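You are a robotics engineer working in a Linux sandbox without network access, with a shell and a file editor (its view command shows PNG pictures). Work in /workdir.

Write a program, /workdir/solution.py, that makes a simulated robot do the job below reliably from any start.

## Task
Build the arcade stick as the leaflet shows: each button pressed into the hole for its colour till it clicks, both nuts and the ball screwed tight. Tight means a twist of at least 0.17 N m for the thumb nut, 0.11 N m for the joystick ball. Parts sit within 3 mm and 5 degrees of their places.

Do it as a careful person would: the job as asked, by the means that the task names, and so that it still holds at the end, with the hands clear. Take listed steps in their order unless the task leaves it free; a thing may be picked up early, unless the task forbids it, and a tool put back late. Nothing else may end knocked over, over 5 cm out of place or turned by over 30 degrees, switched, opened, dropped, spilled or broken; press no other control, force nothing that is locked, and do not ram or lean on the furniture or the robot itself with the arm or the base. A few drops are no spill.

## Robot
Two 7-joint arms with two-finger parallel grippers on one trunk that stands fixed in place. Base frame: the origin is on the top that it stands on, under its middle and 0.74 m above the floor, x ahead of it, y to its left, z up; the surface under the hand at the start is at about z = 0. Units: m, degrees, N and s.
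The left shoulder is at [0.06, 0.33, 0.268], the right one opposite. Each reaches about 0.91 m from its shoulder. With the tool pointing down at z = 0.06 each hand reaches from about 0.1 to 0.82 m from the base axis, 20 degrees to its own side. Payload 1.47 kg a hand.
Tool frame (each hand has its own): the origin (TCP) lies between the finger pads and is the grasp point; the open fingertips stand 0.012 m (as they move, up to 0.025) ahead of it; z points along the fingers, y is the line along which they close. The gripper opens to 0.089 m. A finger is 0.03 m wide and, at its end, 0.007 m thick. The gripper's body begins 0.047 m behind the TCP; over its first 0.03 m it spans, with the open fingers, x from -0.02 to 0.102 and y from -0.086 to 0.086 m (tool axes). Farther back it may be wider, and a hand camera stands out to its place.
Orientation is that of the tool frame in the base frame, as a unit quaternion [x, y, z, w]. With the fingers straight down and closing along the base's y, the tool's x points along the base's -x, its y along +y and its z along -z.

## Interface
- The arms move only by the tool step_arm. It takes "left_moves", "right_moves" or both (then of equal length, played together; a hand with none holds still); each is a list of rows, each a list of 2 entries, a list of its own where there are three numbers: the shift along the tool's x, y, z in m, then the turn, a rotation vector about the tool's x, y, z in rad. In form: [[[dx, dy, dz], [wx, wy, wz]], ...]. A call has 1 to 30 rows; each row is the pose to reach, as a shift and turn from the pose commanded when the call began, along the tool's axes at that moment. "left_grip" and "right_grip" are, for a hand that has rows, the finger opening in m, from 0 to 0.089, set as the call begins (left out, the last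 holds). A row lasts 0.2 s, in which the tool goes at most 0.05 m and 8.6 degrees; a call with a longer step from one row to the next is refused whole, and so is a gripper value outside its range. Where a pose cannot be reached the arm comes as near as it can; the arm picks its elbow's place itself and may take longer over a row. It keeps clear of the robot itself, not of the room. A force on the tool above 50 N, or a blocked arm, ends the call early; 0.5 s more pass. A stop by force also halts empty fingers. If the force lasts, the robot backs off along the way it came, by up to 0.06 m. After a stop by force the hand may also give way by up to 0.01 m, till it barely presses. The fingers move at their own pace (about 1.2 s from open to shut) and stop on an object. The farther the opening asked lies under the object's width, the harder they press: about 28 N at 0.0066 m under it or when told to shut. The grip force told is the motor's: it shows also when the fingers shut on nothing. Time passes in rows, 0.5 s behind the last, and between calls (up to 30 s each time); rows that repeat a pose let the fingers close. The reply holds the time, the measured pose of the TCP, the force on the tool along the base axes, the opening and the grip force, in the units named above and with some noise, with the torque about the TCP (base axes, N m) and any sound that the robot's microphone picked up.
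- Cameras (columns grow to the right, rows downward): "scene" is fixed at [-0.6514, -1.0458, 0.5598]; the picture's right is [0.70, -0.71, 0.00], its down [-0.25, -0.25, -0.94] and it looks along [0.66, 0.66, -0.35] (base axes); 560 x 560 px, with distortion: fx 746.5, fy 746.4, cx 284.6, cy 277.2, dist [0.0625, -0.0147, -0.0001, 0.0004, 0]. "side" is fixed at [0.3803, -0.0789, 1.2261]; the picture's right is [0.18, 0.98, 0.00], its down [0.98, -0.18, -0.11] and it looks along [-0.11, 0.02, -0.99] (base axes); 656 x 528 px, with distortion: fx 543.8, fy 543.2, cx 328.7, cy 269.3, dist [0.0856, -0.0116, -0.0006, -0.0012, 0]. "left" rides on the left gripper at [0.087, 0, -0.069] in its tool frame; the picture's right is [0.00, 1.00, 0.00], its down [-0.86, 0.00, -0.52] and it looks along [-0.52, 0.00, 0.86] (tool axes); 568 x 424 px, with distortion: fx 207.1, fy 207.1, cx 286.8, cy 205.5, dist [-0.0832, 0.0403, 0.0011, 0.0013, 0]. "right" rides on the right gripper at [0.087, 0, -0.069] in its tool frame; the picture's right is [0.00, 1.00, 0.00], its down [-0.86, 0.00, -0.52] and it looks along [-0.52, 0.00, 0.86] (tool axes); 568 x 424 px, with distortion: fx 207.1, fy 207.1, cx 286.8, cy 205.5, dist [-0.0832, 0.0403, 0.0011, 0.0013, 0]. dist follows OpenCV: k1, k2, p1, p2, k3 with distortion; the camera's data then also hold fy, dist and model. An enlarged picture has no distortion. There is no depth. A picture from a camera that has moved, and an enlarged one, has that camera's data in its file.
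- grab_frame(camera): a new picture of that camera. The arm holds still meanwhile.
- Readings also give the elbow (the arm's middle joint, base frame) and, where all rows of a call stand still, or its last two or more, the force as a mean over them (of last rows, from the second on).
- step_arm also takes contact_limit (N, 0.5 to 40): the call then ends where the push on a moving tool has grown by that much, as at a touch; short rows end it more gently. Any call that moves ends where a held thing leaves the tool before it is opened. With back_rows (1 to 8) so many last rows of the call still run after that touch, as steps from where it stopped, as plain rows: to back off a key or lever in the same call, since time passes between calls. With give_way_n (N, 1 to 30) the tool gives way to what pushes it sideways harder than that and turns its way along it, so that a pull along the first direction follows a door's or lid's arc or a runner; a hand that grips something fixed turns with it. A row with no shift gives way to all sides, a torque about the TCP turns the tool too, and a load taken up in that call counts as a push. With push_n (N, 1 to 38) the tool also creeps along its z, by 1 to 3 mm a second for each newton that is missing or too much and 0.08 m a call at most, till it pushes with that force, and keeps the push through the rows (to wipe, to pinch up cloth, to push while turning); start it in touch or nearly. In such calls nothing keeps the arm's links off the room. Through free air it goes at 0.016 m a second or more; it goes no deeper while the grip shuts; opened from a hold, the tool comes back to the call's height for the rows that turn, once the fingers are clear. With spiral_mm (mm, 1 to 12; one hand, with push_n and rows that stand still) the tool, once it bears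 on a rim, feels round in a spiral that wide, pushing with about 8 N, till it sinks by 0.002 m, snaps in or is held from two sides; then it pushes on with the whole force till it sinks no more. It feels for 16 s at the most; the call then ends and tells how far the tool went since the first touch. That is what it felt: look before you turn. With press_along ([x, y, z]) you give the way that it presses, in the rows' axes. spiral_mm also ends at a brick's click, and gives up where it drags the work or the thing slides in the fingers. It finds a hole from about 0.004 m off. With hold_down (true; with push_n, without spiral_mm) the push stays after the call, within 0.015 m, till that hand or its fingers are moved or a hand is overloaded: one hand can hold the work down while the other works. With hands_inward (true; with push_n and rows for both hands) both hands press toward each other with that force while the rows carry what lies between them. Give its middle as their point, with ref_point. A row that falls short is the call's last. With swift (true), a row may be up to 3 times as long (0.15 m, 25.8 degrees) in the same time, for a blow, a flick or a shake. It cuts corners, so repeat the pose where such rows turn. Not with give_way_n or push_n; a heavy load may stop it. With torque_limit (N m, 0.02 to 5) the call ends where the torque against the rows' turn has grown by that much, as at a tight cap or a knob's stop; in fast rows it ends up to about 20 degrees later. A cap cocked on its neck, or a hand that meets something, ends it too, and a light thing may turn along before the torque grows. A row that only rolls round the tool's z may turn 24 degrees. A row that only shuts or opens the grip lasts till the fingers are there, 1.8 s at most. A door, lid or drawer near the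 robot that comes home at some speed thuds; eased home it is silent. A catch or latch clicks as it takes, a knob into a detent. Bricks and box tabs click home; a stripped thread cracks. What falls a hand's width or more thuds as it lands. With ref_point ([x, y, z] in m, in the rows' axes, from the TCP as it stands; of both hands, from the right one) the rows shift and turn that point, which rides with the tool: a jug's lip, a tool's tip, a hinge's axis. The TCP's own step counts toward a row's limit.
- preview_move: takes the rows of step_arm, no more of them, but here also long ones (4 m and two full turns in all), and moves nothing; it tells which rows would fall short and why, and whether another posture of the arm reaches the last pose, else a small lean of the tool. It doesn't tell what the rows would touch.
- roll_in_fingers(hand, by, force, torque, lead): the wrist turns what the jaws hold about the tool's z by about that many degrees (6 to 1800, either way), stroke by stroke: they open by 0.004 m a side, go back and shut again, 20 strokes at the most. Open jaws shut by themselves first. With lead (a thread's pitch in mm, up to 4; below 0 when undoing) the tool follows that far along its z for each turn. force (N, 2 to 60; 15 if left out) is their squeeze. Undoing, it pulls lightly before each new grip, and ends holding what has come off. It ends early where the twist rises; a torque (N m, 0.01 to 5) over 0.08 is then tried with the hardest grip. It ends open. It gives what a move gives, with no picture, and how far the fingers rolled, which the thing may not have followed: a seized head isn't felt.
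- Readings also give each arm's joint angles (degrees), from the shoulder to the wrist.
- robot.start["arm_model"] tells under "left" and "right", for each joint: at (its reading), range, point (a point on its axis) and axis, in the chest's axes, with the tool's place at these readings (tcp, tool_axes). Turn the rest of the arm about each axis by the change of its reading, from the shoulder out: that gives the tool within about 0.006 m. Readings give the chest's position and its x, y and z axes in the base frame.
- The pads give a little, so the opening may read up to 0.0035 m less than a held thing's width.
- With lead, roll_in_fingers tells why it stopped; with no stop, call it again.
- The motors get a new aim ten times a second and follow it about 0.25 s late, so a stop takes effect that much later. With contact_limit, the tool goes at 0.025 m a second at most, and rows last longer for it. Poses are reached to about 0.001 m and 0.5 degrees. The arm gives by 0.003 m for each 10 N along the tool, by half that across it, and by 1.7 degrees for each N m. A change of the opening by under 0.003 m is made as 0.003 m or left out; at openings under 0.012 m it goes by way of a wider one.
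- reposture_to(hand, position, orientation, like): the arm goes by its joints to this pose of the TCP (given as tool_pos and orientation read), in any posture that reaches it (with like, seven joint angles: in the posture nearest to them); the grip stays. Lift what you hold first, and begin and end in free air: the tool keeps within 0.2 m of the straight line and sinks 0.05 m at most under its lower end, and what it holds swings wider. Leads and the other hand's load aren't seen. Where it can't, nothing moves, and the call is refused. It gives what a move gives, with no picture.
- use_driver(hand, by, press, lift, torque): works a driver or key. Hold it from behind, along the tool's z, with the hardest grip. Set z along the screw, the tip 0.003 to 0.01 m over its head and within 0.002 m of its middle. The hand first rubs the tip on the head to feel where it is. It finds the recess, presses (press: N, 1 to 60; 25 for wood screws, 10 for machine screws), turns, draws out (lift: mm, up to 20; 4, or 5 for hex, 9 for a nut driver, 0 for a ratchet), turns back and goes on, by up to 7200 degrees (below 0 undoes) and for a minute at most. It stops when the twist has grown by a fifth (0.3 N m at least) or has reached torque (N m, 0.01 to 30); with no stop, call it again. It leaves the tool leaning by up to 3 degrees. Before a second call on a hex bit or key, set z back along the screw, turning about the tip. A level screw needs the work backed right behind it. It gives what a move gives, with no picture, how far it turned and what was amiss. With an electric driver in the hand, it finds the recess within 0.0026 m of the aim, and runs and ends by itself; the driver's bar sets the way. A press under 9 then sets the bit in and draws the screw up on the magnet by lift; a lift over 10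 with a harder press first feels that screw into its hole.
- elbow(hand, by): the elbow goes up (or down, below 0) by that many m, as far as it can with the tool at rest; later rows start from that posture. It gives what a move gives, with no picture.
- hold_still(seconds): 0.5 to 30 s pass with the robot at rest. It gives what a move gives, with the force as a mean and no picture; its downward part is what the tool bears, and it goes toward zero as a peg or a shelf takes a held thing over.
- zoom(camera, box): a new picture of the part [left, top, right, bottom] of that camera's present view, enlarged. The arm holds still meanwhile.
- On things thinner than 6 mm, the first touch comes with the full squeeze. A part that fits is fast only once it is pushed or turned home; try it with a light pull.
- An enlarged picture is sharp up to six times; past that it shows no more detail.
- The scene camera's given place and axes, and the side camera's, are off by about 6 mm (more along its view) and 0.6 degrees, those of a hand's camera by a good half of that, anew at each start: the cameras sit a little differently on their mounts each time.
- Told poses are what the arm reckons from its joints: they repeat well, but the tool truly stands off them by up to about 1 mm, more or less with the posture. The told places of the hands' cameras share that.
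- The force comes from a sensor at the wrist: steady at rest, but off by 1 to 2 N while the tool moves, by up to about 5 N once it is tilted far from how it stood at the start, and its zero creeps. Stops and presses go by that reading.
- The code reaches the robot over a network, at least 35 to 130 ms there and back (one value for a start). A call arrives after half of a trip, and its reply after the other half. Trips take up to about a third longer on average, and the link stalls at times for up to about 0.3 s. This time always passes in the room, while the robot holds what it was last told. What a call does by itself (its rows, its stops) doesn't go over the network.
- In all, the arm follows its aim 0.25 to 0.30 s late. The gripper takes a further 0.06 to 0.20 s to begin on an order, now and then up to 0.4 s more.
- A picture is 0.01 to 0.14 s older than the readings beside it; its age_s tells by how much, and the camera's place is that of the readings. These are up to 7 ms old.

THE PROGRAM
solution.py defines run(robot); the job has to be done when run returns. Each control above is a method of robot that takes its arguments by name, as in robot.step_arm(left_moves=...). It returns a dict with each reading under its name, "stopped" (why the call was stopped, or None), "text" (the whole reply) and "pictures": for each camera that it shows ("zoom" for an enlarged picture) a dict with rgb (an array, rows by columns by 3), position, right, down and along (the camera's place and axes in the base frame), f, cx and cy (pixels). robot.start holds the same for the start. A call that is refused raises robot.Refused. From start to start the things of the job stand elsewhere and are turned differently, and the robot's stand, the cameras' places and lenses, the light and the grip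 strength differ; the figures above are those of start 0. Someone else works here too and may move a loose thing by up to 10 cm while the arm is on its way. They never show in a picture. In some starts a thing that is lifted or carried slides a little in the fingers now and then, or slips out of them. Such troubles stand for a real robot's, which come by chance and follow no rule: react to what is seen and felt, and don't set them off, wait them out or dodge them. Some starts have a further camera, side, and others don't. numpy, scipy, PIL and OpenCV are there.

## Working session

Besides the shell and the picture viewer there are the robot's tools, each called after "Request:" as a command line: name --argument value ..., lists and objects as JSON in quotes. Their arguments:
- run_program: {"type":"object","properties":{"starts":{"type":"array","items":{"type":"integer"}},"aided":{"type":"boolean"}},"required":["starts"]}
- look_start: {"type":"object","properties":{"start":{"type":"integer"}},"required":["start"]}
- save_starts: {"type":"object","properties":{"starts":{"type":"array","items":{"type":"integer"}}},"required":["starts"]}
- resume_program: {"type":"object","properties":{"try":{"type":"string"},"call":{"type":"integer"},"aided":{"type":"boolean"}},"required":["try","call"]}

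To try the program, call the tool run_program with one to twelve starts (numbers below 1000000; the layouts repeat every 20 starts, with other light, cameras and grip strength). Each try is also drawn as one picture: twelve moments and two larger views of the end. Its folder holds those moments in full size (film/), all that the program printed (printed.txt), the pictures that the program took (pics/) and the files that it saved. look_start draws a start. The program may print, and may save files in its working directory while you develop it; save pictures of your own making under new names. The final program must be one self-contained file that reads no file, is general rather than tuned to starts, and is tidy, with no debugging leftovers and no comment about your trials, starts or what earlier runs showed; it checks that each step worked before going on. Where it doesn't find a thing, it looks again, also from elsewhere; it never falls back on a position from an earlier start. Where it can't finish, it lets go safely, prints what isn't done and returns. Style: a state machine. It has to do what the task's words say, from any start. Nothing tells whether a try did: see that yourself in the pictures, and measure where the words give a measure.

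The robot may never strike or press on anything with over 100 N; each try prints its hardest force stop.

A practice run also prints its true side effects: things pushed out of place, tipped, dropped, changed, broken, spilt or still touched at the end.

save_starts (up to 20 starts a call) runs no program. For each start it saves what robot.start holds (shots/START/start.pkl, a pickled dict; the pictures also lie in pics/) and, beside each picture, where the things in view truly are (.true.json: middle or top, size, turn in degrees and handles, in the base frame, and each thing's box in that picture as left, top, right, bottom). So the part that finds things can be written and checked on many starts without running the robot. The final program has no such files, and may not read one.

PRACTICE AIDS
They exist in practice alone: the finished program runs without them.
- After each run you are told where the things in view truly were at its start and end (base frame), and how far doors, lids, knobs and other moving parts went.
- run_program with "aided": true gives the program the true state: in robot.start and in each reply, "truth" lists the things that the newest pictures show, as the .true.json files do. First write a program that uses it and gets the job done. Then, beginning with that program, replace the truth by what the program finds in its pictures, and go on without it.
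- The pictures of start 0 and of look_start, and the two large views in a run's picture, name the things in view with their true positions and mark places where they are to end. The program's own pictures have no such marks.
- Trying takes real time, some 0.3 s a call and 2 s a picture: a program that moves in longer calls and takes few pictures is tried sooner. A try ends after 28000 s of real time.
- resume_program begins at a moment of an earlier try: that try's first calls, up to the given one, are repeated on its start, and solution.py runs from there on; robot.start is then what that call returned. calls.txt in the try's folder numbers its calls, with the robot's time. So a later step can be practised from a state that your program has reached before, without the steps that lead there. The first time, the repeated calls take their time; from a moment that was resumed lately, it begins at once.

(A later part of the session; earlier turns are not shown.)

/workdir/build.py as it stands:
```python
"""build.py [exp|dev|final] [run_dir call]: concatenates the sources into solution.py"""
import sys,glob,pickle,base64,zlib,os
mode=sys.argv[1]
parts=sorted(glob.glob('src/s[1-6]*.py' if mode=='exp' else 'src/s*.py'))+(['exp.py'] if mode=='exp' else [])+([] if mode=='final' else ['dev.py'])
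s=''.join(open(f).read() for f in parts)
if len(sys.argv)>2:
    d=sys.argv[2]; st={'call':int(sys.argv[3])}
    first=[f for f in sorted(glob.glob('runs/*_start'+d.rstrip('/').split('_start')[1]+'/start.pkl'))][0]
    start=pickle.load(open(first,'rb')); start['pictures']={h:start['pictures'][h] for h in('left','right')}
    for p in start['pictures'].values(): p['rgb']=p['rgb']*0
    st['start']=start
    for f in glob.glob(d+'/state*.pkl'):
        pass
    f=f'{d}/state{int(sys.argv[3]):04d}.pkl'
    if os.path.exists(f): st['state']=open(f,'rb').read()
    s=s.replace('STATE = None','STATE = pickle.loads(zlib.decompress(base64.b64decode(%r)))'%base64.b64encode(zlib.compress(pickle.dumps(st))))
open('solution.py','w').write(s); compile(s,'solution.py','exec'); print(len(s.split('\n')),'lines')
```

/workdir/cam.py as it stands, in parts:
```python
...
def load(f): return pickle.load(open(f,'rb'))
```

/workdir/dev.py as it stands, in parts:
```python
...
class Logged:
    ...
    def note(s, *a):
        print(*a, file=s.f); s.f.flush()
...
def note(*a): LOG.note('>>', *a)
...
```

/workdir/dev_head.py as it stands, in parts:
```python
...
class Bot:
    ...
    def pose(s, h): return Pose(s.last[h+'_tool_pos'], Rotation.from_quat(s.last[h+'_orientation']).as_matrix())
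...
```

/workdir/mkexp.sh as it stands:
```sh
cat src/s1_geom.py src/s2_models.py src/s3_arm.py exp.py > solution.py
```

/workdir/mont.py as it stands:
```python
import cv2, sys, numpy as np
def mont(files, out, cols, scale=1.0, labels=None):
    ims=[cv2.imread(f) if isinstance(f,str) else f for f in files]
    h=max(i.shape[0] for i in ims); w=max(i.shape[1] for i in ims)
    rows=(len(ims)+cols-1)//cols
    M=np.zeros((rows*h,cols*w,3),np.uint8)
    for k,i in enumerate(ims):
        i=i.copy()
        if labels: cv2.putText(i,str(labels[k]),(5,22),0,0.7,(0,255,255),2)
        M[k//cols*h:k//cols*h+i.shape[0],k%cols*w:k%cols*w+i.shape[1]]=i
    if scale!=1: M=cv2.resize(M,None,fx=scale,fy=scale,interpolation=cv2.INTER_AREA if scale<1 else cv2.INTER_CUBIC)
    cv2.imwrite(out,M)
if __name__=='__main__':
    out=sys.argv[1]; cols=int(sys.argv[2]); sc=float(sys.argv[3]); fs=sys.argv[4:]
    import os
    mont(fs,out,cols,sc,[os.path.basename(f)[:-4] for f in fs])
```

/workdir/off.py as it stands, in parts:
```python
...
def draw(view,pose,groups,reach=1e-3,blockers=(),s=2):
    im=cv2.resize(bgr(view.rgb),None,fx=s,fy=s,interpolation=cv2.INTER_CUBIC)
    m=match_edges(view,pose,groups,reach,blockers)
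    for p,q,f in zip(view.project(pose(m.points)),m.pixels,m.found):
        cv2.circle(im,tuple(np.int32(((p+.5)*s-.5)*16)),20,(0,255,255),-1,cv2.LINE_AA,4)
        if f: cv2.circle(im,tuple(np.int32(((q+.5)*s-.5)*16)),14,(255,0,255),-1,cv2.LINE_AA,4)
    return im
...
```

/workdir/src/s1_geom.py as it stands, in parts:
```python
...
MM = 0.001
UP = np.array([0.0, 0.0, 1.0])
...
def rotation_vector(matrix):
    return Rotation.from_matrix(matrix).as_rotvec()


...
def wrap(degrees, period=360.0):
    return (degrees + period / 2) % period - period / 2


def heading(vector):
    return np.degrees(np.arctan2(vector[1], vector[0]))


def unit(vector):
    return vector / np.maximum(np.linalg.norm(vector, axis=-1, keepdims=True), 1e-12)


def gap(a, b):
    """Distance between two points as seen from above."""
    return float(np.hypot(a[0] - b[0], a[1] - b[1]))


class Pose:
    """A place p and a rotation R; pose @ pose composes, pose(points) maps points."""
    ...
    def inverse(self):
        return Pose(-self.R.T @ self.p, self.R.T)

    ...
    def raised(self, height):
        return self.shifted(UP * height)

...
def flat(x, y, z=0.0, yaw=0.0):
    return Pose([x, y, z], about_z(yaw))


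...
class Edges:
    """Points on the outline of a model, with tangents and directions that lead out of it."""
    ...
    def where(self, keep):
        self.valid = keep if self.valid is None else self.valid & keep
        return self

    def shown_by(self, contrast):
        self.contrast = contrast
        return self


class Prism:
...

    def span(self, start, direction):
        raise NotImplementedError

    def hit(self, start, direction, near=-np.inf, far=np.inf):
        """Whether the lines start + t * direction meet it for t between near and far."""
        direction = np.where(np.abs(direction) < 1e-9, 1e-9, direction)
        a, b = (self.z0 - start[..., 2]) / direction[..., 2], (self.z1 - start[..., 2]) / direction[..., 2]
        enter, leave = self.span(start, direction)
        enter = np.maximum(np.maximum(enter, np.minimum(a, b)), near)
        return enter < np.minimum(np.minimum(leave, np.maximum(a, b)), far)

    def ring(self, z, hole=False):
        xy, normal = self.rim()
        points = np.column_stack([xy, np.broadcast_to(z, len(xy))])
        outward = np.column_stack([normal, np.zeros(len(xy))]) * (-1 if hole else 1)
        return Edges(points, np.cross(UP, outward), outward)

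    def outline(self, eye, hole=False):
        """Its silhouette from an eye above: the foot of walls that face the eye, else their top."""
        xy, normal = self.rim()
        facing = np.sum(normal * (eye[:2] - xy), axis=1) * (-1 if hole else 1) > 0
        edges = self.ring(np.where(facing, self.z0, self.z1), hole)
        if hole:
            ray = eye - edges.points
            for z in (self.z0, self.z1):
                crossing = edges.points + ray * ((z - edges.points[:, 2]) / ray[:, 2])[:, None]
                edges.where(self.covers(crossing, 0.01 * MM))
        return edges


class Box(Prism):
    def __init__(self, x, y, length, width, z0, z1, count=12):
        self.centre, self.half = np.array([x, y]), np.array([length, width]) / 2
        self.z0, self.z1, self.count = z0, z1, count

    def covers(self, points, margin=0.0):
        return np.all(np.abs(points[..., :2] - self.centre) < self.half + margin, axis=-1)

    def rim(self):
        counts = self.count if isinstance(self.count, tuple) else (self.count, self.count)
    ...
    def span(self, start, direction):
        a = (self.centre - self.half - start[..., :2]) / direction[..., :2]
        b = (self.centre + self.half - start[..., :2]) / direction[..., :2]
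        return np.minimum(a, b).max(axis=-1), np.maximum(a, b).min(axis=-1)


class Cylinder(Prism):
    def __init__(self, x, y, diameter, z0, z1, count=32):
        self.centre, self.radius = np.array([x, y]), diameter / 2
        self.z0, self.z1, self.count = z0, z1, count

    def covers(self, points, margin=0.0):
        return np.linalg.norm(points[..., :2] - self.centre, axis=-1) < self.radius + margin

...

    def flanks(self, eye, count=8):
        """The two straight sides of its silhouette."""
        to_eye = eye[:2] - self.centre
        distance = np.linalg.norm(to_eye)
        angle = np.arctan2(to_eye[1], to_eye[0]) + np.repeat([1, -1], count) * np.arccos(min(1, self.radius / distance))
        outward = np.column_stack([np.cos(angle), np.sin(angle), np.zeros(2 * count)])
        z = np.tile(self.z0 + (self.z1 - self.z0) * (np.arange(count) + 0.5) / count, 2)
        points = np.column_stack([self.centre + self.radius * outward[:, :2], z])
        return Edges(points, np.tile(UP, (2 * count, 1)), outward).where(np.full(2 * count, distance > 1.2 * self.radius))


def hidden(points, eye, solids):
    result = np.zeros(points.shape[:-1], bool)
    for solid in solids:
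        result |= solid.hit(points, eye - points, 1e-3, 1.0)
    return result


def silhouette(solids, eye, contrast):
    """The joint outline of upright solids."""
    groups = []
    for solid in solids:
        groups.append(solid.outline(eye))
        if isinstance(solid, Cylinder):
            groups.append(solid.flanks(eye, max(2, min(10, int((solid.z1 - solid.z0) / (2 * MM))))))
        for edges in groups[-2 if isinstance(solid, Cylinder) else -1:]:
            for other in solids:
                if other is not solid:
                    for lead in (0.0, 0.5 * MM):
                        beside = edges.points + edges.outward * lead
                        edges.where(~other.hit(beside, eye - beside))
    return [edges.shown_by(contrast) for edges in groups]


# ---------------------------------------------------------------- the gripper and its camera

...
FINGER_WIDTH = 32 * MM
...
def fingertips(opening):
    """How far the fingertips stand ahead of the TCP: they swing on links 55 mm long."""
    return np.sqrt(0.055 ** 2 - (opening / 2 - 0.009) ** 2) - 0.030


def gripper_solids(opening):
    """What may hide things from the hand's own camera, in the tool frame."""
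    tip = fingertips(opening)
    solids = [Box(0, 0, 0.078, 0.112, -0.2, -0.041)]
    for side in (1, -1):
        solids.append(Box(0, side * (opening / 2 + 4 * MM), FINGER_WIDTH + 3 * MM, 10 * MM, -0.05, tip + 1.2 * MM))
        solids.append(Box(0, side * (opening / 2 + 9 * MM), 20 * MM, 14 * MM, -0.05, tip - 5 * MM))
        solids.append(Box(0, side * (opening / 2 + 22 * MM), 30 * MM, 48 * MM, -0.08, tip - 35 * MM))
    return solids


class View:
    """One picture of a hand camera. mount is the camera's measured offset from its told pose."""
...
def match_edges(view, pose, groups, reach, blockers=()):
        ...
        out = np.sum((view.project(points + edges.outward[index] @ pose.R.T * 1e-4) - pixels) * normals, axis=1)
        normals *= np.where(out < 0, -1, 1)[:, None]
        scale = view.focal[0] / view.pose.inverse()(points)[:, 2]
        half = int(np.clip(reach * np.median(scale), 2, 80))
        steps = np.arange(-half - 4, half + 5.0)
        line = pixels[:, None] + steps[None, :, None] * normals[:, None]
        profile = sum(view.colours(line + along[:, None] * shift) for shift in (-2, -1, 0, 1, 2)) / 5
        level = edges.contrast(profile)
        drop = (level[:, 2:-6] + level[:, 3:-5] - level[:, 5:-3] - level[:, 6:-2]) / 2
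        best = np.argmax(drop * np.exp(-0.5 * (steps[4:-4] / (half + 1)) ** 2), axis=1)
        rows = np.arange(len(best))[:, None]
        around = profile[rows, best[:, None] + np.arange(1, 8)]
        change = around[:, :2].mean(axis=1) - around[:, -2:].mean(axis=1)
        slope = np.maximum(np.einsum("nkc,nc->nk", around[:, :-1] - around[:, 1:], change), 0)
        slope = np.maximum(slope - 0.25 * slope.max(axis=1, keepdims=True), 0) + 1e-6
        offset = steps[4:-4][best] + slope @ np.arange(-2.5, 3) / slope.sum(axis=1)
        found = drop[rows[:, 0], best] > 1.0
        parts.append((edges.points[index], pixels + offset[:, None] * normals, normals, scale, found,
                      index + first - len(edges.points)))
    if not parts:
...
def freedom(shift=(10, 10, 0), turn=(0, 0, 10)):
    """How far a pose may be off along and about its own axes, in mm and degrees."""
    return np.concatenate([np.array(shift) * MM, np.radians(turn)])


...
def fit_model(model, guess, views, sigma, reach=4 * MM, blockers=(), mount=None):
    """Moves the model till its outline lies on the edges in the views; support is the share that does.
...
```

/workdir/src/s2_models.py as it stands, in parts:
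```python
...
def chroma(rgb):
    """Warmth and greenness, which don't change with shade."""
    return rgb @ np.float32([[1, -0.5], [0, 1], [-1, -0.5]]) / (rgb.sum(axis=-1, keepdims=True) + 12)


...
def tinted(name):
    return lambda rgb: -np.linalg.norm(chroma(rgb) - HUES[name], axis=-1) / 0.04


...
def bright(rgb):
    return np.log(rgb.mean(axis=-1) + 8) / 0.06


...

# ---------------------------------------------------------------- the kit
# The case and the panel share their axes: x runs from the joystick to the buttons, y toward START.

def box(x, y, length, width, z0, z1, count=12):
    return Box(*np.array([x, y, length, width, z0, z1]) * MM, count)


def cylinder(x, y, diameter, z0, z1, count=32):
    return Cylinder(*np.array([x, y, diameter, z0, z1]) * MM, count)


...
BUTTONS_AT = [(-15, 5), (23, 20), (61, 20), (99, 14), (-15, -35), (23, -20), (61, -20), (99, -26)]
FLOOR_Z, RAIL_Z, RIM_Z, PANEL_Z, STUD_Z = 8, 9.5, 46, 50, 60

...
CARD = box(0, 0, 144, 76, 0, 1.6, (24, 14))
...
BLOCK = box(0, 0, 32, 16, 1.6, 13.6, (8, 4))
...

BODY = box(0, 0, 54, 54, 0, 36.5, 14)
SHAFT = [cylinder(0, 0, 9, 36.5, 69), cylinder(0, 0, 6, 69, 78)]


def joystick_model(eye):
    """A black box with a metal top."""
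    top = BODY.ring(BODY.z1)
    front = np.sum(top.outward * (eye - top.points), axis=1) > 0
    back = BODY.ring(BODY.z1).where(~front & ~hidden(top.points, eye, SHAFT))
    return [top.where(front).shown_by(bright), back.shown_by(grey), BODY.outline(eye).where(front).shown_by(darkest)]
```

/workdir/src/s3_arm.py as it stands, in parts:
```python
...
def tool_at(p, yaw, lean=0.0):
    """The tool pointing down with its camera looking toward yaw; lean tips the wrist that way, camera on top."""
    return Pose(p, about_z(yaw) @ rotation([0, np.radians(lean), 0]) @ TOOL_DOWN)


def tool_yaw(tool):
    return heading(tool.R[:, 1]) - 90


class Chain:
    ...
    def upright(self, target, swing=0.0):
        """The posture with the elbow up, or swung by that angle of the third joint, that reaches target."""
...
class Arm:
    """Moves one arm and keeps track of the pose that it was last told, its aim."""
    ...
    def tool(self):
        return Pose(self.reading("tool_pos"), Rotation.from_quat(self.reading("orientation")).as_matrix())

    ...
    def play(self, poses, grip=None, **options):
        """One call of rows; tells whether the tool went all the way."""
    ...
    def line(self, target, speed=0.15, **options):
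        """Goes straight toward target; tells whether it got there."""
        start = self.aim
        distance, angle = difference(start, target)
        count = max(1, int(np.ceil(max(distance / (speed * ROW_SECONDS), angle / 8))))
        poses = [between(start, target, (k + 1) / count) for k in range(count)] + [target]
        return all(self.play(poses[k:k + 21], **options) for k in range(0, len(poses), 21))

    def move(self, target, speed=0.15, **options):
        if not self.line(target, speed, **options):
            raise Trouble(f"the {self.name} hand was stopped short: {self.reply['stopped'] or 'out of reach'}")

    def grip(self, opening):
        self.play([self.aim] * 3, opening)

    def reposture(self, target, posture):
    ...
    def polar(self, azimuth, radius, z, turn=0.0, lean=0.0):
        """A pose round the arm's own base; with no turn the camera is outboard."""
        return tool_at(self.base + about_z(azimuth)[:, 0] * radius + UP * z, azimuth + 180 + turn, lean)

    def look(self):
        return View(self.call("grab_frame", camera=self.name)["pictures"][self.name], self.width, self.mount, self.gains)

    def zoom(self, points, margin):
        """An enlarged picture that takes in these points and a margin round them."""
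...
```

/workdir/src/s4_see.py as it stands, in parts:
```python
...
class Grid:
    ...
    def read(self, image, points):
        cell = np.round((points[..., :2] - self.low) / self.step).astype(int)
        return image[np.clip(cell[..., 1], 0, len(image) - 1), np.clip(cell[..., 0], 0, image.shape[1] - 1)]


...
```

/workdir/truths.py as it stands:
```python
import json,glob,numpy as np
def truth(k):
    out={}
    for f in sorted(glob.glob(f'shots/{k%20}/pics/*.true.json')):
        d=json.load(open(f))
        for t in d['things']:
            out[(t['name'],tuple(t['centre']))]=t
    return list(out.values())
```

View /workdir/my/a.png

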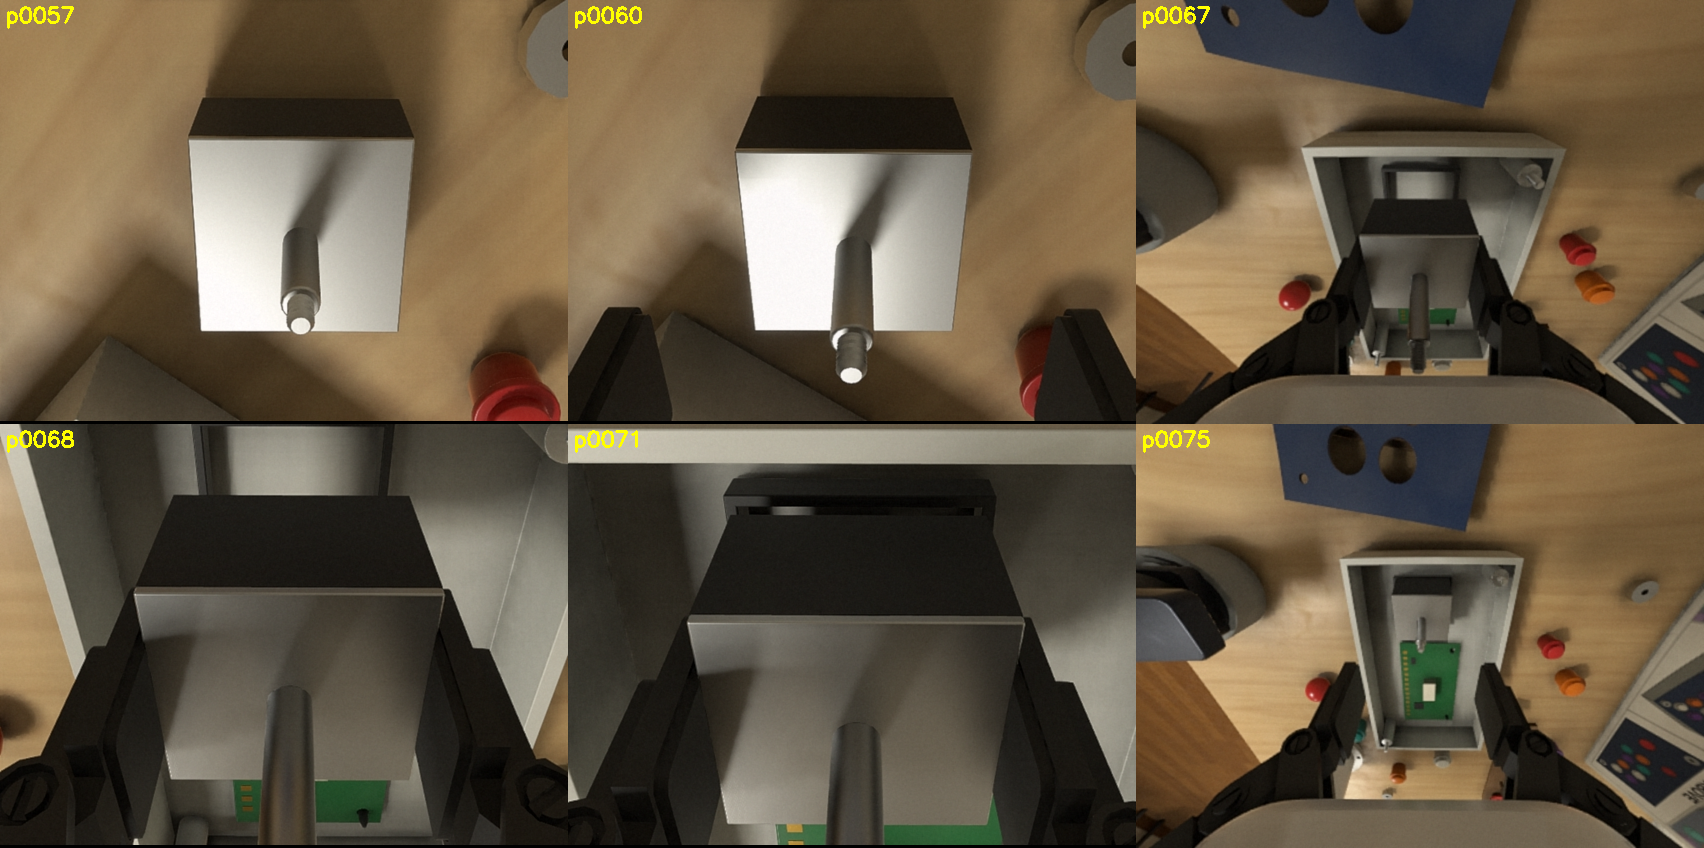

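```bash
cd /workdir && python3 - <<'E'
s=open('src/s1_geom.py').read()
s=s.replace("""        drop = (level[:, 2:-6] + level[:, 3:-5] - level[:, 5:-3] - level[:, 6:-2]) / 2
""","""        drop = (level[:, 2:-6] + level[:, 3:-5] - level[:, 5:-3] - level[:, 6:-2]) / 2
        if drop.ndim == 3:
            drop = np.linalg.norm(drop, axis=-1)
""")
open('src/s1_geom.py','w').write(s)
s=open('src/s2_models.py').read()
s=s.replace('''

# ---------------------------------------------------------------- the kit''','''

def any_change(rgb):
    """For edges that may go either way."""
    return np.concatenate([chroma(rgb) / 0.02, bright(rgb)[..., None]], axis=-1)


# ---------------------------------------------------------------- the kit''')
s=s.replace("FLOOR_Z, RAIL_Z, RIM_Z, PANEL_Z, STUD_Z = 8, 9.5, 46, 50, 60","FLOOR_Z, RAIL_Z, RIM_Z, PANEL_Z, STUD_Z = 8, 11, 46, 50, 60")
i=s.index('BODY = box')
s=s[:i]+'''BODY = box(0, 0, 54, 54, 0, 36.5, 14)
SHAFT = [cylinder(0, 0, 9, 36.5, 69), cylinder(0, 0, 6, 69, 78)]
PLATE_T = 1.0


def joystick_model(eye):
    """A black box with a thin metal top."""
    top = BODY.ring(BODY.z1)
    front = np.sum(top.outward * (eye - top.points), axis=1) > 0
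    return [top.where(~front & ~hidden(top.points, eye, SHAFT)).shown_by(any_change),
            BODY.ring(BODY.z1 - PLATE_T * MM).where(front).shown_by(bright),
            BODY.ring(BODY.z0).where(front).shown_by(darkest)]
'''
open('src/s2_models.py','w').write(s)
E
cat >> off.py <<'E'
def rpic(run,n):
    p=dict(pickle.load(open(f'runs/{run}/pics.pkl','rb'))[n]); p['rgb']=cv2.imread(f'runs/{run}/p{n:04d}.png')[...,::-1].copy(); return p
M25={'right':np.r_[np.array([1.72,-.5,.35])*MM,np.radians([.17,.14,-.18])],'left':np.r_[np.array([2.49,-5.79,-2.45])*MM,np.radians([-.26,.3,.18])]}
G25={'right':np.array([1.31,1.38,1.47]),'left':np.array([1.36,1.45,1.58])}
def rview(run,n,M=M25,G=G25):
    p=rpic(run,n); return View(p,p['width'],M[p['hand']],G[p['hand']])
def mm(p): return np.round(np.asarray(p)*1e3,2)
def show(T): return f'{mm(T.p)} yaw {T.yaw:.2f} tilt {T.tilt:.2f}'
np.set_printoptions(suppress=True,linewidth=170)
E
cat > t1.py <<'E'
exec(open('off.py').read())
r='011_start25'
for H,T in ((36.5,1),(37,1),(36,1),(36.5,1.5),(37.5,1.5),(35,1),(38,1)):
    BODY=box(0,0,54,54,0,H,14); PLATE_T=T; out=[]
    print(H,T)
    for n in (57,60):
        v=rview(r,n); f=fit_model(joystick_model,flat(.408,.022,0,130),[v],freedom((5,5,5),(0,0,5)),4*MM); print('  ',n,show(f.pose),round(f.support,2))
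    for n in (68,71):
        v=rview(r,n); G=tool_at(UP*(20*MM+fingertips(.054)),0); g=v.tool@G.inverse()
        f=fit_model(joystick_model,g,[v],freedom((3,3,3),(3,3,2)),3*MM); E=g.inverse()@f.pose; print('  ',n,mm(E.p),np.degrees(rotation_vector(E.R)).round(2),round(f.support,2))
E
python3 t1.py
```

```text
36.5 1
   57 [408.2   22.32  -1.18] yaw 129.74 tilt 0.00 0.99
   60 [408.    22.17  -0.4 ] yaw 129.67 tilt 0.00 0.88
   68 [0.65 0.34 1.32] [ 0.62 -1.37  0.47] 0.96
   71 [-1.26  0.71  2.48] [ 0.35 -0.4   0.13] 0.78
37 1
   57 [408.07  22.22  -1.88] yaw 129.73 tilt 0.00 0.96
   60 [407.82  22.02  -1.06] yaw 129.67 tilt 0.00 0.83
   68 [1.19 0.19 0.47] [ 0.7  -1.61  0.5 ] 0.89
   71 [-0.79  0.65  1.7 ] [ 0.35 -0.62  0.14] 0.78
36 1
   57 [408.33  22.42  -0.5 ] yaw 129.72 tilt 0.00 1.0
   60 [408.17  22.31   0.24] yaw 129.65 tilt 0.00 0.88
   68 [0.14 0.41 2.14] [ 0.46 -1.12  0.31] 0.96
   71 [-1.34  0.72  3.03] [ 0.37 -0.37  0.13] 0.76
36.5 1.5
   57 [408.19  22.31  -1.2 ] yaw 129.69 tilt 0.00 1.0
   60 [408.    22.16  -0.4 ] yaw 129.61 tilt 0.00 0.92
   68 [0.44 0.37 1.47] [ 0.46 -0.89  0.32] 0.96
   71 [-1.13  0.66  2.42] [ 0.3  -0.08  0.06] 0.76
37.5 1.5
   57 [407.95  22.11  -2.57] yaw 129.73 tilt 0.00 0.99
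   60 [407.69  21.91  -1.7 ] yaw 129.73 tilt 0.00 0.88
   68 [ 1.5   0.06 -0.21] [ 0.51 -1.37  0.35] 0.93
   71 [-0.46  0.59  1.01] [ 0.26 -0.4   0.05] 0.8
35 1
   57 [408.49  22.56   0.77] yaw 129.69 tilt 0.00 0.97
   60 [408.46  22.54   1.37] yaw 129.53 tilt 0.00 0.94
   68 [-0.91  0.51  3.81] [ 0.21 -0.62  0.08] 1.0
   71 [-1.2   0.71  3.94] [ 0.37 -0.44  0.18] 0.78
38 1
   57 [407.81  21.99  -3.3 ] yaw 129.76 tilt 0.00 0.93
   60 [407.46  21.73  -2.37] yaw 129.69 tilt 0.00 0.94
   68 [ 2.23 -0.12 -1.2 ] [ 0.69 -2.07  0.5 ] 0.89
   71 [-1.24  0.71  0.98] [ 0.35 -0.41  0.13] 0.76
```

```bash
cd /workdir && cat > t1.py <<'E'
exec(open('off.py').read())
r='011_start25'
PLATE_T=1.5
ims=[]
for n in (67,68,70,71):
    v=rview(r,n); G=tool_at(UP*(20*MM+fingertips(.054)),0); g=v.tool@G.inverse()
    f=fit_model(joystick_model,g,[v],freedom((3,3,3),(3,3,2)),3*MM); E=g.inverse()@f.pose; print('  ',n,mm(E.p),np.degrees(rotation_vector(E.R)).round(2),round(f.support,2),v.focal,v.centre,show(v.tool))
    ims.append(draw(v,f.pose,joystick_model(f.pose.inverse()(v.pose.p)),1*MM,s=1.5))
mont(ims,'my/a.png',2)
E
python3 t1.py
```

```text
   67 [ 0.36 -0.09  1.26] [ 0.37 -0.71  0.31] 0.96 [207.1 207.1] [286.8 205.5] [242.29 -15.6   99.58] yaw 89.80 tilt 179.53
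   68 [0.44 0.37 1.47] [ 0.46 -0.89  0.32] 0.96 [529.1 529.1] [297.7  88. ] [242.29 -15.6   99.58] yaw 89.80 tilt 179.53
   70 [-1.33  0.22  2.33] [ 0.1   0.06 -0.1 ] 0.74 [207.1 207.1] [286.8 205.5] [243.04 -16.35  62.6 ] yaw 89.12 tilt 177.28
   71 [-1.13  0.66  2.42] [ 0.3  -0.08  0.06] 0.76 [574.9 574.9] [297.2 109.6] [243.04 -16.35  62.7 ] yaw 89.12 tilt 177.28
```

View /workdir/my/a.png

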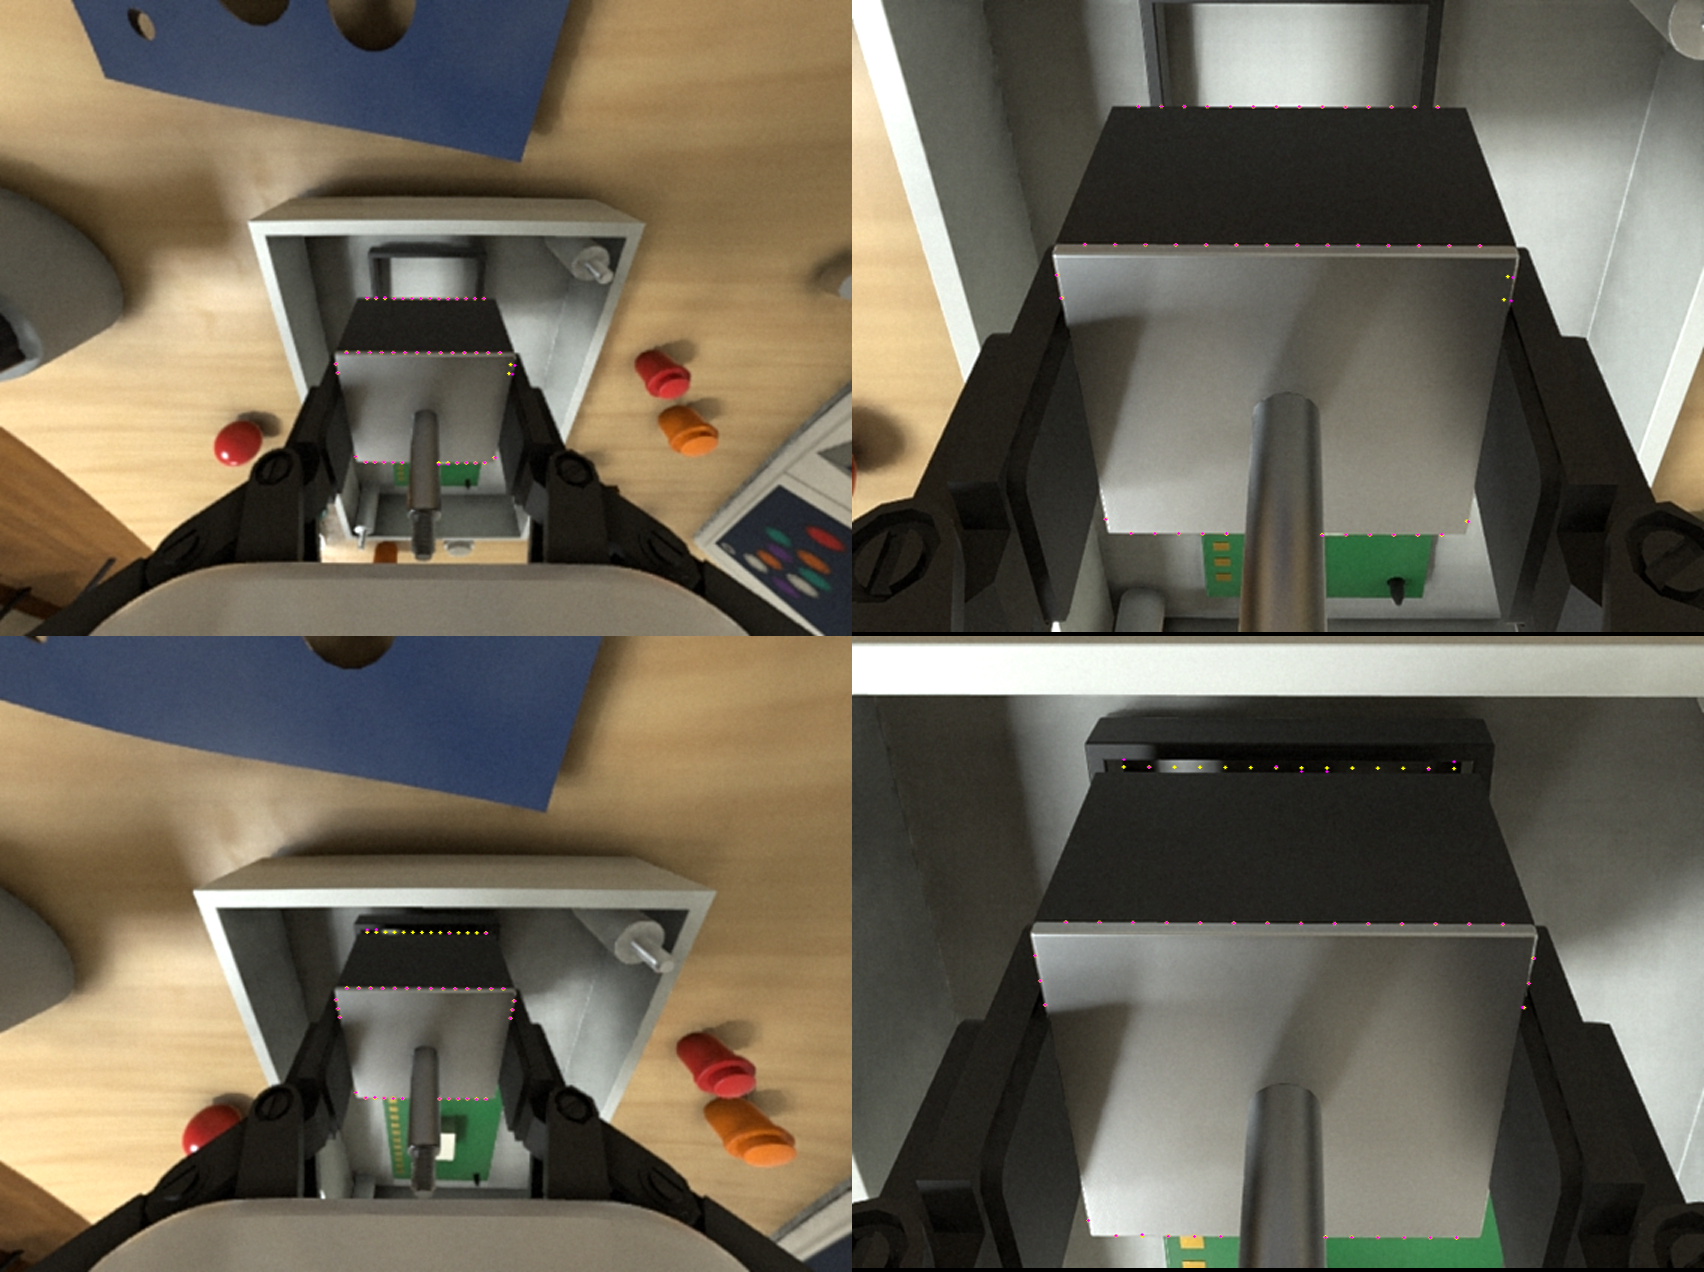

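```bash
cd /workdir && python3 - <<'E'
s=open('src/s1_geom.py').read()
a=s.index("    def flanks(self, eye, count=8):"); b=s.index("def hidden(")
s=s[:a]+'''    def limbs(self, eye):
        to_eye = eye[:2] - self.centre
        angle = np.arctan2(*to_eye[::-1]) + np.array([1, -1]) * np.arccos(min(1, self.radius / np.linalg.norm(to_eye)))
        return self.centre + self.radius * np.column_stack([np.cos(angle), np.sin(angle)])


'''+s[b:]
s=s.replace('''    def span(self, start, direction):
        raise NotImplementedError
''','''    def span(self, start, direction):
        raise NotImplementedError

    def limbs(self, eye):
        """The points of its rim that the eye sees farthest to the right and to the left."""
        raise NotImplementedError
''')
s=s.replace('''        return edges


class Box(Prism):''','''        return edges

    def flanks(self, eye):
        """The two upright sides of its silhouette."""
        count = int(np.clip((self.z1 - self.z0) / (2 * MM), 1, 10))
        xy = np.repeat(self.limbs(eye), count, axis=0)
        points = np.column_stack([xy, np.tile(self.z0 + (self.z1 - self.z0) * (np.arange(count) + 0.5) / count, 2)])
        outward = unit(np.cross(points - eye, UP)) * np.repeat([1, -1], count)[:, None]
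        return Edges(points, np.tile(UP, (2 * count, 1)), outward).where(np.full(2 * count, ~self.covers(eye, 3 * MM)))


class Box(Prism):''')
s=s.replace('''        return np.minimum(a, b).max(axis=-1), np.maximum(a, b).min(axis=-1)
''','''        return np.minimum(a, b).max(axis=-1), np.maximum(a, b).min(axis=-1)

    def limbs(self, eye):
        corners = self.centre + self.half * np.array([[1, 1], [1, -1], [-1, 1], [-1, -1]])
        bearing = wrap(heading((corners - eye[:2]).T) - heading(self.centre - eye[:2]))
        return corners[[np.argmin(bearing), np.argmax(bearing)]]
''')
a=s.index("def silhouette("); b=s.index("# ---------------------------------------------------------------- the gripper")
s=s[:a]+'''def silhouette(solids, eye, contrast):
    """The joint outline of upright solids."""
    groups = []
    for solid in solids:
        for edges in (solid.outline(eye), solid.flanks(eye)):
            for other in solids:
                if other is not solid:
                    for lead in (0.0, 0.5 * MM):
                        beside = edges.points + edges.outward * lead
                        edges.where(~other.hit(beside, eye - beside))
            groups.append(edges.shown_by(contrast))
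    return groups


'''+s[b:]
s=s.replace("Box(0, side * (opening / 2 + 4 * MM), FINGER_WIDTH + 3 * MM, 10 * MM, -0.05, tip + 1.2 * MM)","Box(0, side * (opening / 2 + 4.7 * MM), FINGER_WIDTH + 3 * MM, 9 * MM, -0.05, tip + 1.2 * MM)")
open('src/s1_geom.py','w').write(s)
s=open('src/s2_models.py').read()
i=s.index('PLATE_T = ')
s=s[:i]+'''

def joystick_model(eye):
    """A black box with a thin metal top."""
    top = BODY.ring(BODY.z1)
    front = np.sum(top.outward * (eye - top.points), axis=1) > 0
    return [top.where(~front & ~hidden(top.points, eye, SHAFT)).shown_by(any_change),
            BODY.ring(BODY.z1 - 1.5 * MM).where(front).shown_by(bright),
            BODY.ring(BODY.z0).where(front).shown_by(darkest), BODY.flanks(eye).shown_by(darkest),
            SHAFT[0].flanks(eye).shown_by(any_change)]


def round_model(solids, contrast, bore=None):
    """The outline of a turned part, with the mouth of its bore."""
    def model(eye):
        mouth = [] if bore is None else [bore.ring(bore.z1, True).shown_by(any_change)]
        return silhouette(solids, eye, contrast) + mouth
    return model


def button_solids(size):
    """The tapered foot, the body, the flange and the cap of a button for a hole of that size."""
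    return [cylinder(0, 0, size - 4, 0, 0.3), cylinder(0, 0, size - 0.4, 5, 22), cylinder(0, 0, size + 3.3, 22, 25),
            cylinder(0, 0, size - 5, 25, 31)]


NUT = cylinder(0, 0, 24.7, 0, 13)
NUT_BORE = cylinder(0, 0, 6, 0, 13, 16)
SLEEVE = cylinder(0, 0, 14, 0, 30, 24)
SLEEVE_BORE = cylinder(0, 0, 10, 0, 30, 16)
WASHER = cylinder(0, 0, 38, 0, 2.5, 48)
WASHER_BORE = cylinder(0, 0, 15, 0, 2.5, 24)
BALL_RADIUS = 17.5 * MM
BALL_CENTRE = UP * 16 * MM


def ball_model(eye):
    toward = unit(eye - BALL_CENTRE)
    across = unit(np.cross(toward, [0.6, 0.8, 0.01]))
    angle = np.arange(48)[:, None] * 2 * np.pi / 48
    outward = np.cos(angle) * across + np.sin(angle) * np.cross(toward, across)
    sine = BALL_RADIUS / np.linalg.norm(eye - BALL_CENTRE)
    points = BALL_CENTRE + BALL_RADIUS * (sine * toward + np.sqrt(1 - sine ** 2) * outward)
    return [Edges(points, np.cross(toward, outward), outward, tinted("red"), points[:, 2] > 1 * MM)]
'''
open('src/s2_models.py','w').write(s)
E
cat > t1.py <<'E'
exec(open('off.py').read())
r='011_start25'
ims=[]
for n in (57,60):
    v=rview(r,n); f=fit_model(joystick_model,flat(.408,.022,0,130),[v],freedom((5,5,5),(0,0,5)),4*MM); print('  ',n,show(f.pose),round(f.support,2))
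for n in (67,68,70,71):
    v=rview(r,n); G=tool_at(UP*(20*MM+fingertips(.054)),0); g=v.tool@G.inverse()
    f=fit_model(joystick_model,g,[v],freedom((3,1,3),(.5,3,.5)),3*MM); E=g.inverse()@f.pose; print('  ',n,mm(E.p),np.degrees(rotation_vector(E.R)).round(2),round(f.support,2))
    ims.append(draw(v,f.pose,joystick_model(f.pose.inverse()(v.pose.p)),1*MM,s=1.5))
mont(ims,'my/a.png',2)
E
python3 t1.py
```

```text
   57 [408.28  22.4   -0.93] yaw 129.71 tilt 0.00 0.9
   60 [408.1   22.25  -0.23] yaw 129.61 tilt 0.00 0.82
   67 [-0.98  0.29  2.27] [ 0.11 -0.18  0.06] 0.89
   68 [-1.09  0.52  2.43] [ 0.12 -0.14  0.05] 0.82
   70 [-1.39  0.31  2.4 ] [0.11 0.05 0.01] 0.82
   71 [-1.22  0.59  2.45] [ 0.18 -0.03  0.08] 0.85
```

```bash
cd /workdir && cat > exph.py <<'E'

def go(a, T, like=None):
    a.reposture(T, a.chain.upright(T) if like is None else like)
def travel(a, T, z=.17):
    if a.aim.p[2] < z-.002: a.move(a.aim.raised(z-a.aim.p[2]))
    H = T.raised(max(0, z-T.p[2])); go(a, H)
    if H.p[2] > T.p[2]+1e-4: a.move(T)
def corners(T, solid):
    return T(np.concatenate([solid.ring(z).points for z in (solid.z0, solid.z1)]))
def pgrip(A, B, lean=45, depth=10.5*MM):
    A, B = np.array([*A, 0])*MM, np.array([*B, 0])*MM; d = gap(A, B)
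    return tool_at((A+B)/2-UP*depth, heading(B-A)+90, lean) @ Pose([.015, 0, -fingertips(d-.03)]), d
def bestyaw(a, poses_of, yaws):
    def m(y):
        qs = [a.chain.upright(T) for T in poses_of(y)]
        return max(999 if q is None else abs(q[6]) for q in qs)
    return min(yaws, key=m)
def setup(robot):
    L, R = Arm(robot, 'left'), Arm(robot, 'right')
    R.mount = np.r_[np.array([1.72, -.5, .35])*MM, np.radians([.17, .14, -.18])]; R.gains = np.array([1.31, 1.38, 1.47])
    L.mount = np.r_[np.array([2.49, -5.79, -2.45])*MM, np.radians([-.26, .3, .18])]; L.gains = np.array([1.36, 1.45, 1.58])
    return L, R, {L: L.polar(-5, .38, .33), R: R.polar(-65, .38, .33)}, flat(.25, -.1, 0, -90.2)
def inhand(a, model, G, views, sigma=freedom((3, .7, 2), (.5, 3, .5))):
    """fit in a frame with the tool's yaw"""
    g = a.tool @ G.inverse(); Y = flat(0, 0, 0, tool_yaw(G))
    f = fit_model(lambda eye: [Edges(Y.inverse()(e.points), e.tangents @ Y.R, e.outward @ Y.R, e.contrast, e.valid) for e in model(Y(eye))], g @ Y, views, sigma, 3*MM)
    E = (g @ Y).inverse() @ f.pose; note('held', mm(E.p), np.degrees(rotation_vector(E.R)).round(2), round(f.support, 2), f.count)
    return (f.pose @ Y.inverse()).inverse() @ a.tool
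def see_panel(a, P, v, blockers=()):
    f = fit_model(panel_model, P, v, freedom((3, 3, 2), (0, 0, 1)), 2.5*MM, blockers); note('panel', show(f.pose), round(f.support, 2), f.count); return f.pose
def fetch(a, name, model, solid, P, tips, width, opening, yaw=None, sig=freedom((5, 5, 2), (0, 0, 0)), squeeze=0):
    yaw = heading(P.p-a.base)+180 if yaw is None else yaw
    P = flat(*P.p, yaw); G = tool_at(UP*(tips*MM+fingertips(width*MM)), 0)
    a.grip(opening*MM); travel(a, (P @ G).raised(.09)); a.look(); z = a.zoom(corners(P, solid), 15*MM)
    f = fit_model(model, P, [z], sig); note(name, show(f.pose), round(f.support, 2), f.count); P = f.pose
    a.move((P @ G).raised(.035)); z = a.zoom(corners(P, solid), 10*MM)
    f = fit_model(model, P, [z], sig, 2*MM); note(name, show(f.pose), round(f.support, 2), f.count); P = f.pose
    a.move(P @ G, contact_limit=8); a.grip(squeeze); a.move(a.aim.raised(.04)); z = a.zoom(corners(a.tool @ G.inverse(), solid), 10*MM)
    return inhand(a, model, G, [z])
def bring(a, model, solid, G, panel, at, z, yaw=None, blockers=()):
    """hover with the part's foot at z over the panel; returns seat (panel level) and G"""
    p = panel(np.array([*at, 0])*MM); yaw = heading(p-a.base)+180 if yaw is None else yaw
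    travel(a, flat(*p, yaw).raised(z+.03) @ G); v = a.look(); H = a.tool @ G.inverse()
    panel = see_panel(a, panel, [v], [(H, [solid])]+list(blockers))
    seat = flat(*panel(np.array([*at, 0])*MM), yaw); a.move(seat.raised(z) @ G); H = a.tool @ G.inverse()
    v = a.look(); zz = a.zoom(np.vstack([corners(H, solid), corners(seat, solid)]), 10*MM); G = inhand(a, model, G, [zz])
    panel = see_panel(a, panel, [v, zz], [(H, [solid])]+list(blockers))
    return flat(*panel(np.array([*at, 0])*MM), yaw), G
def where(a, G, seat):
    note('foot', mm(seat.inverse()((a.tool @ G.inverse()).p)))
E
cat > exp1.py <<'E'
def run(robot):
    L, R, park, case = setup(robot)
    a = R; G = tool_at(UP*(20*MM+fingertips(.054)), 0); H = a.tool @ G.inverse()
    v = a.look(); z = a.zoom(corners(H, BODY), 15*MM); G = inhand(a, joystick_model, G, [z])
    board = (case @ flat(.04, 0, RAIL_Z*MM), [CARD, BLOCK])
    c = fit_model(case_model, case, [v, z], freedom((3, 3, 3), (0, 0, 1)), 2*MM, [(H, [BODY]), board]); note('case', show(c.pose), c.support, c.count)
    goal = c.pose @ flat(-.085, -.008, FLOOR_Z*MM, 180)
    a.move((goal @ G).raised(.014)); v = a.look(); z = a.zoom(corners(goal, BODY), 15*MM); H = a.tool @ G.inverse()
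    c = fit_model(case_model, case, [v, z], freedom((3, 3, 3), (0, 0, 1)), 2*MM, [(H, [BODY]), board]); note('case', show(c.pose), c.support, c.count)
    goal = c.pose @ flat(-.085, -.008, FLOOR_Z*MM, 180)
    a.line((goal @ G).raised(-.004), contact_limit=6); where(a, G, goal)
    if (a.tool @ G.inverse()).p[2] > goal.p[2]+.004:
        a.play([a.aim]*3, push_n=8, spiral_mm=3); where(a, G, goal)
    a.look(); a.grip(.066); a.move(a.aim.raised(.1)); a.look()
    # panel
    P = flat(.2286, .2104, .028, -100.4); G, d = pgrip((-15, 5), (61, -20)); goal = case.raised(PANEL_Z*MM)
    a.grip(d-.009); travel(a, (goal @ G).raised(.07), .2); v = a.look()
    c = fit_model(case_model, case, [v], freedom((3, 3, 3), (0, 0, 1)), 2*MM, [(case @ flat(-.085, -.008, .008), [BODY]), board]); note('case', show(c.pose), c.support, c.count)
    goal = c.pose.raised(PANEL_Z*MM)
    travel(a, (P @ G).raised(.05), .2); v = a.look()
    f = fit_model(panel_model, P, [v], freedom((5, 5, 5), (0, 0, 3))); note('panel', show(f.pose), f.support); P = f.pose
    a.move((P @ G).raised(.015)); a.move(P @ G, contact_limit=6); a.grip(0); a.move(a.aim.raised(.08), .06)
    def held():
        v = a.look(); f = fit_model(panel_model, a.tool @ G.inverse(), [v], freedom((4, 4, 4), (4, 4, 3))); G2 = f.pose.inverse() @ a.tool
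        note('held', show(G @ G2.inverse()), f.support); return G2
    G2 = held(); a.move((goal @ G2).raised(.058), .1); G2 = held(); a.move((goal @ G2).raised(.016), .05); G2 = held(); a.move((goal @ G2).raised(.014), .05)
    a.line((goal @ G2).raised(-.004), contact_limit=5); where(a, G2, goal); held()
    a.grip(d-.012); a.move(a.aim.raised(.05)); panel = see_panel(a, goal, [a.look()])
    travel(a, park[a])
    a = L; model = round_model([NUT], grey, NUT_BORE)
    G = fetch(a, 'nut', model, NUT, flat(.484, -.001), 2, 24.5, 45)
    seat, G = bring(a, model, NUT, G, panel, (122, -62), .014)
    a.move(seat.raised(.012) @ G); a.line(seat @ G, contact_limit=4); where(a, G, seat); a.look()
E
cat exph.py exp1.py > exp.py; python3 build.py exp runs/011_start25 66
```

```text
991 lines
```

Request:
resume_program --try "011_start25" --call 66

```text
start 25: the program ran to its end; ended at 162 s after 47 calls; force stops 0; side effects: none; picture: runs/013_start25/film.png
truly, at the start (base frame, m): circuit board middle [0.448, 0.173, 0.018], turned 166.0 degrees; joystick unit middle [0.407, 0.025, 0.039], turned 130.0 degrees; button panel middle [0.226, 0.211, 0.026], turned -100.0 degrees; shaft sleeve middle [0.502, -0.367, 0.015], turned -168.0 degrees; dust washer middle [0.404, -0.475, 0.019], turned -90.0 degrees; thumb nut middle [0.156, -0.484, 0.007], turned 28.0 degrees; thumb nut middle [0.484, -0.001, 0.007], turned -60.0 degrees; orange arcade button middle [0.445, -0.131, 0.015], turned 175.0 degrees; teal arcade button middle [0.375, -0.195, 0.015], turned -122.0 degrees; white arcade button middle [0.274, -0.311, 0.015], turned 132.0 degrees; purple arcade button middle [0.234, -0.59, 0.015], turned 36.0 degrees; teal arcade button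 middle [0.13, -0.239, 0.015], turned 89.0 degrees; purple arcade button middle [0.469, -0.296, 0.015], turned 174.0 degrees; orange arcade button middle [0.19, -0.375, 0.015], turned 162.0 degrees; white arcade button middle [-0.009, -0.427, 0.015], turned 128.0 degrees; start button middle [0.4, -0.071, 0.015], turned 77.0 degrees
truly, at the end (base frame, m): circuit board middle [0.249, -0.14, 0.018], turned -90.0 degrees; joystick unit middle [0.242, -0.015, 0.047], turned 0.0 degrees; button panel middle [0.249, -0.1, 0.048], turned -90.0 degrees; shaft sleeve middle [0.502, -0.367, 0.015], turned -168.0 degrees; dust washer middle [0.404, -0.475, 0.019], turned -90.0 degrees; thumb nut middle [0.156, -0.484, 0.007], turned 28.0 degrees; thumb nut middle [0.465, -0.029, 0.007], turned -14.0 degrees; orange arcade button middle [0.445, -0.131, 0.015], turned 175.0 degrees; teal arcade button middle [0.375, -0.195, 0.015], turned -122.0 degrees; white arcade button middle [0.274, -0.311, 0.015], turned 132.0 degrees; purple arcade button middle [0.234, -0.59, 0.015], turned 36.0 degrees; teal arcade button middle [0.13, -0.239, 0.015], turned 89.0 degrees; purple arcade button middle [0.469, -0.296, 0.015], turned 174.0 degrees; orange arcade button middle [0.19, -0.375, 0.015], turned 162.0 degrees; white arcade button middle [-0.009, -0.427, 0.015], turned 128.0 degrees; start button middle [0.4, -0.071, 0.015], turned 77.0 degrees
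Traceback (most recent call last):
  File "solution.py", line 988, in run
    try: _run(r)
         ~~~~^^^
  File "solution.py", line 940, in run
    G = fetch(a, 'nut', model, NUT, flat(.484, -.001), 2, 24.5, 45)
  File "solution.py", line 897, in fetch
    a.move(P @ G, contact_limit=8); a.grip(squeeze); a.move(a.aim.raised(.04)); z = a.zoom(corners(a.tool @ G.inverse(), solid), 10*MM)
                                                     ~~~~~~^^^^^^^^^^^^^^^^^^^
  File "solution.py", line 720, in move
    raise Trouble(f"the {self.name} hand was stopped short: {self.reply['stopped'] or 'out of reach'}")
<run_path>.Trouble: the left hand was stopped short: stopped in row 3 (left hand): the held thing left the tool; the commanded pose is now the measured one
```

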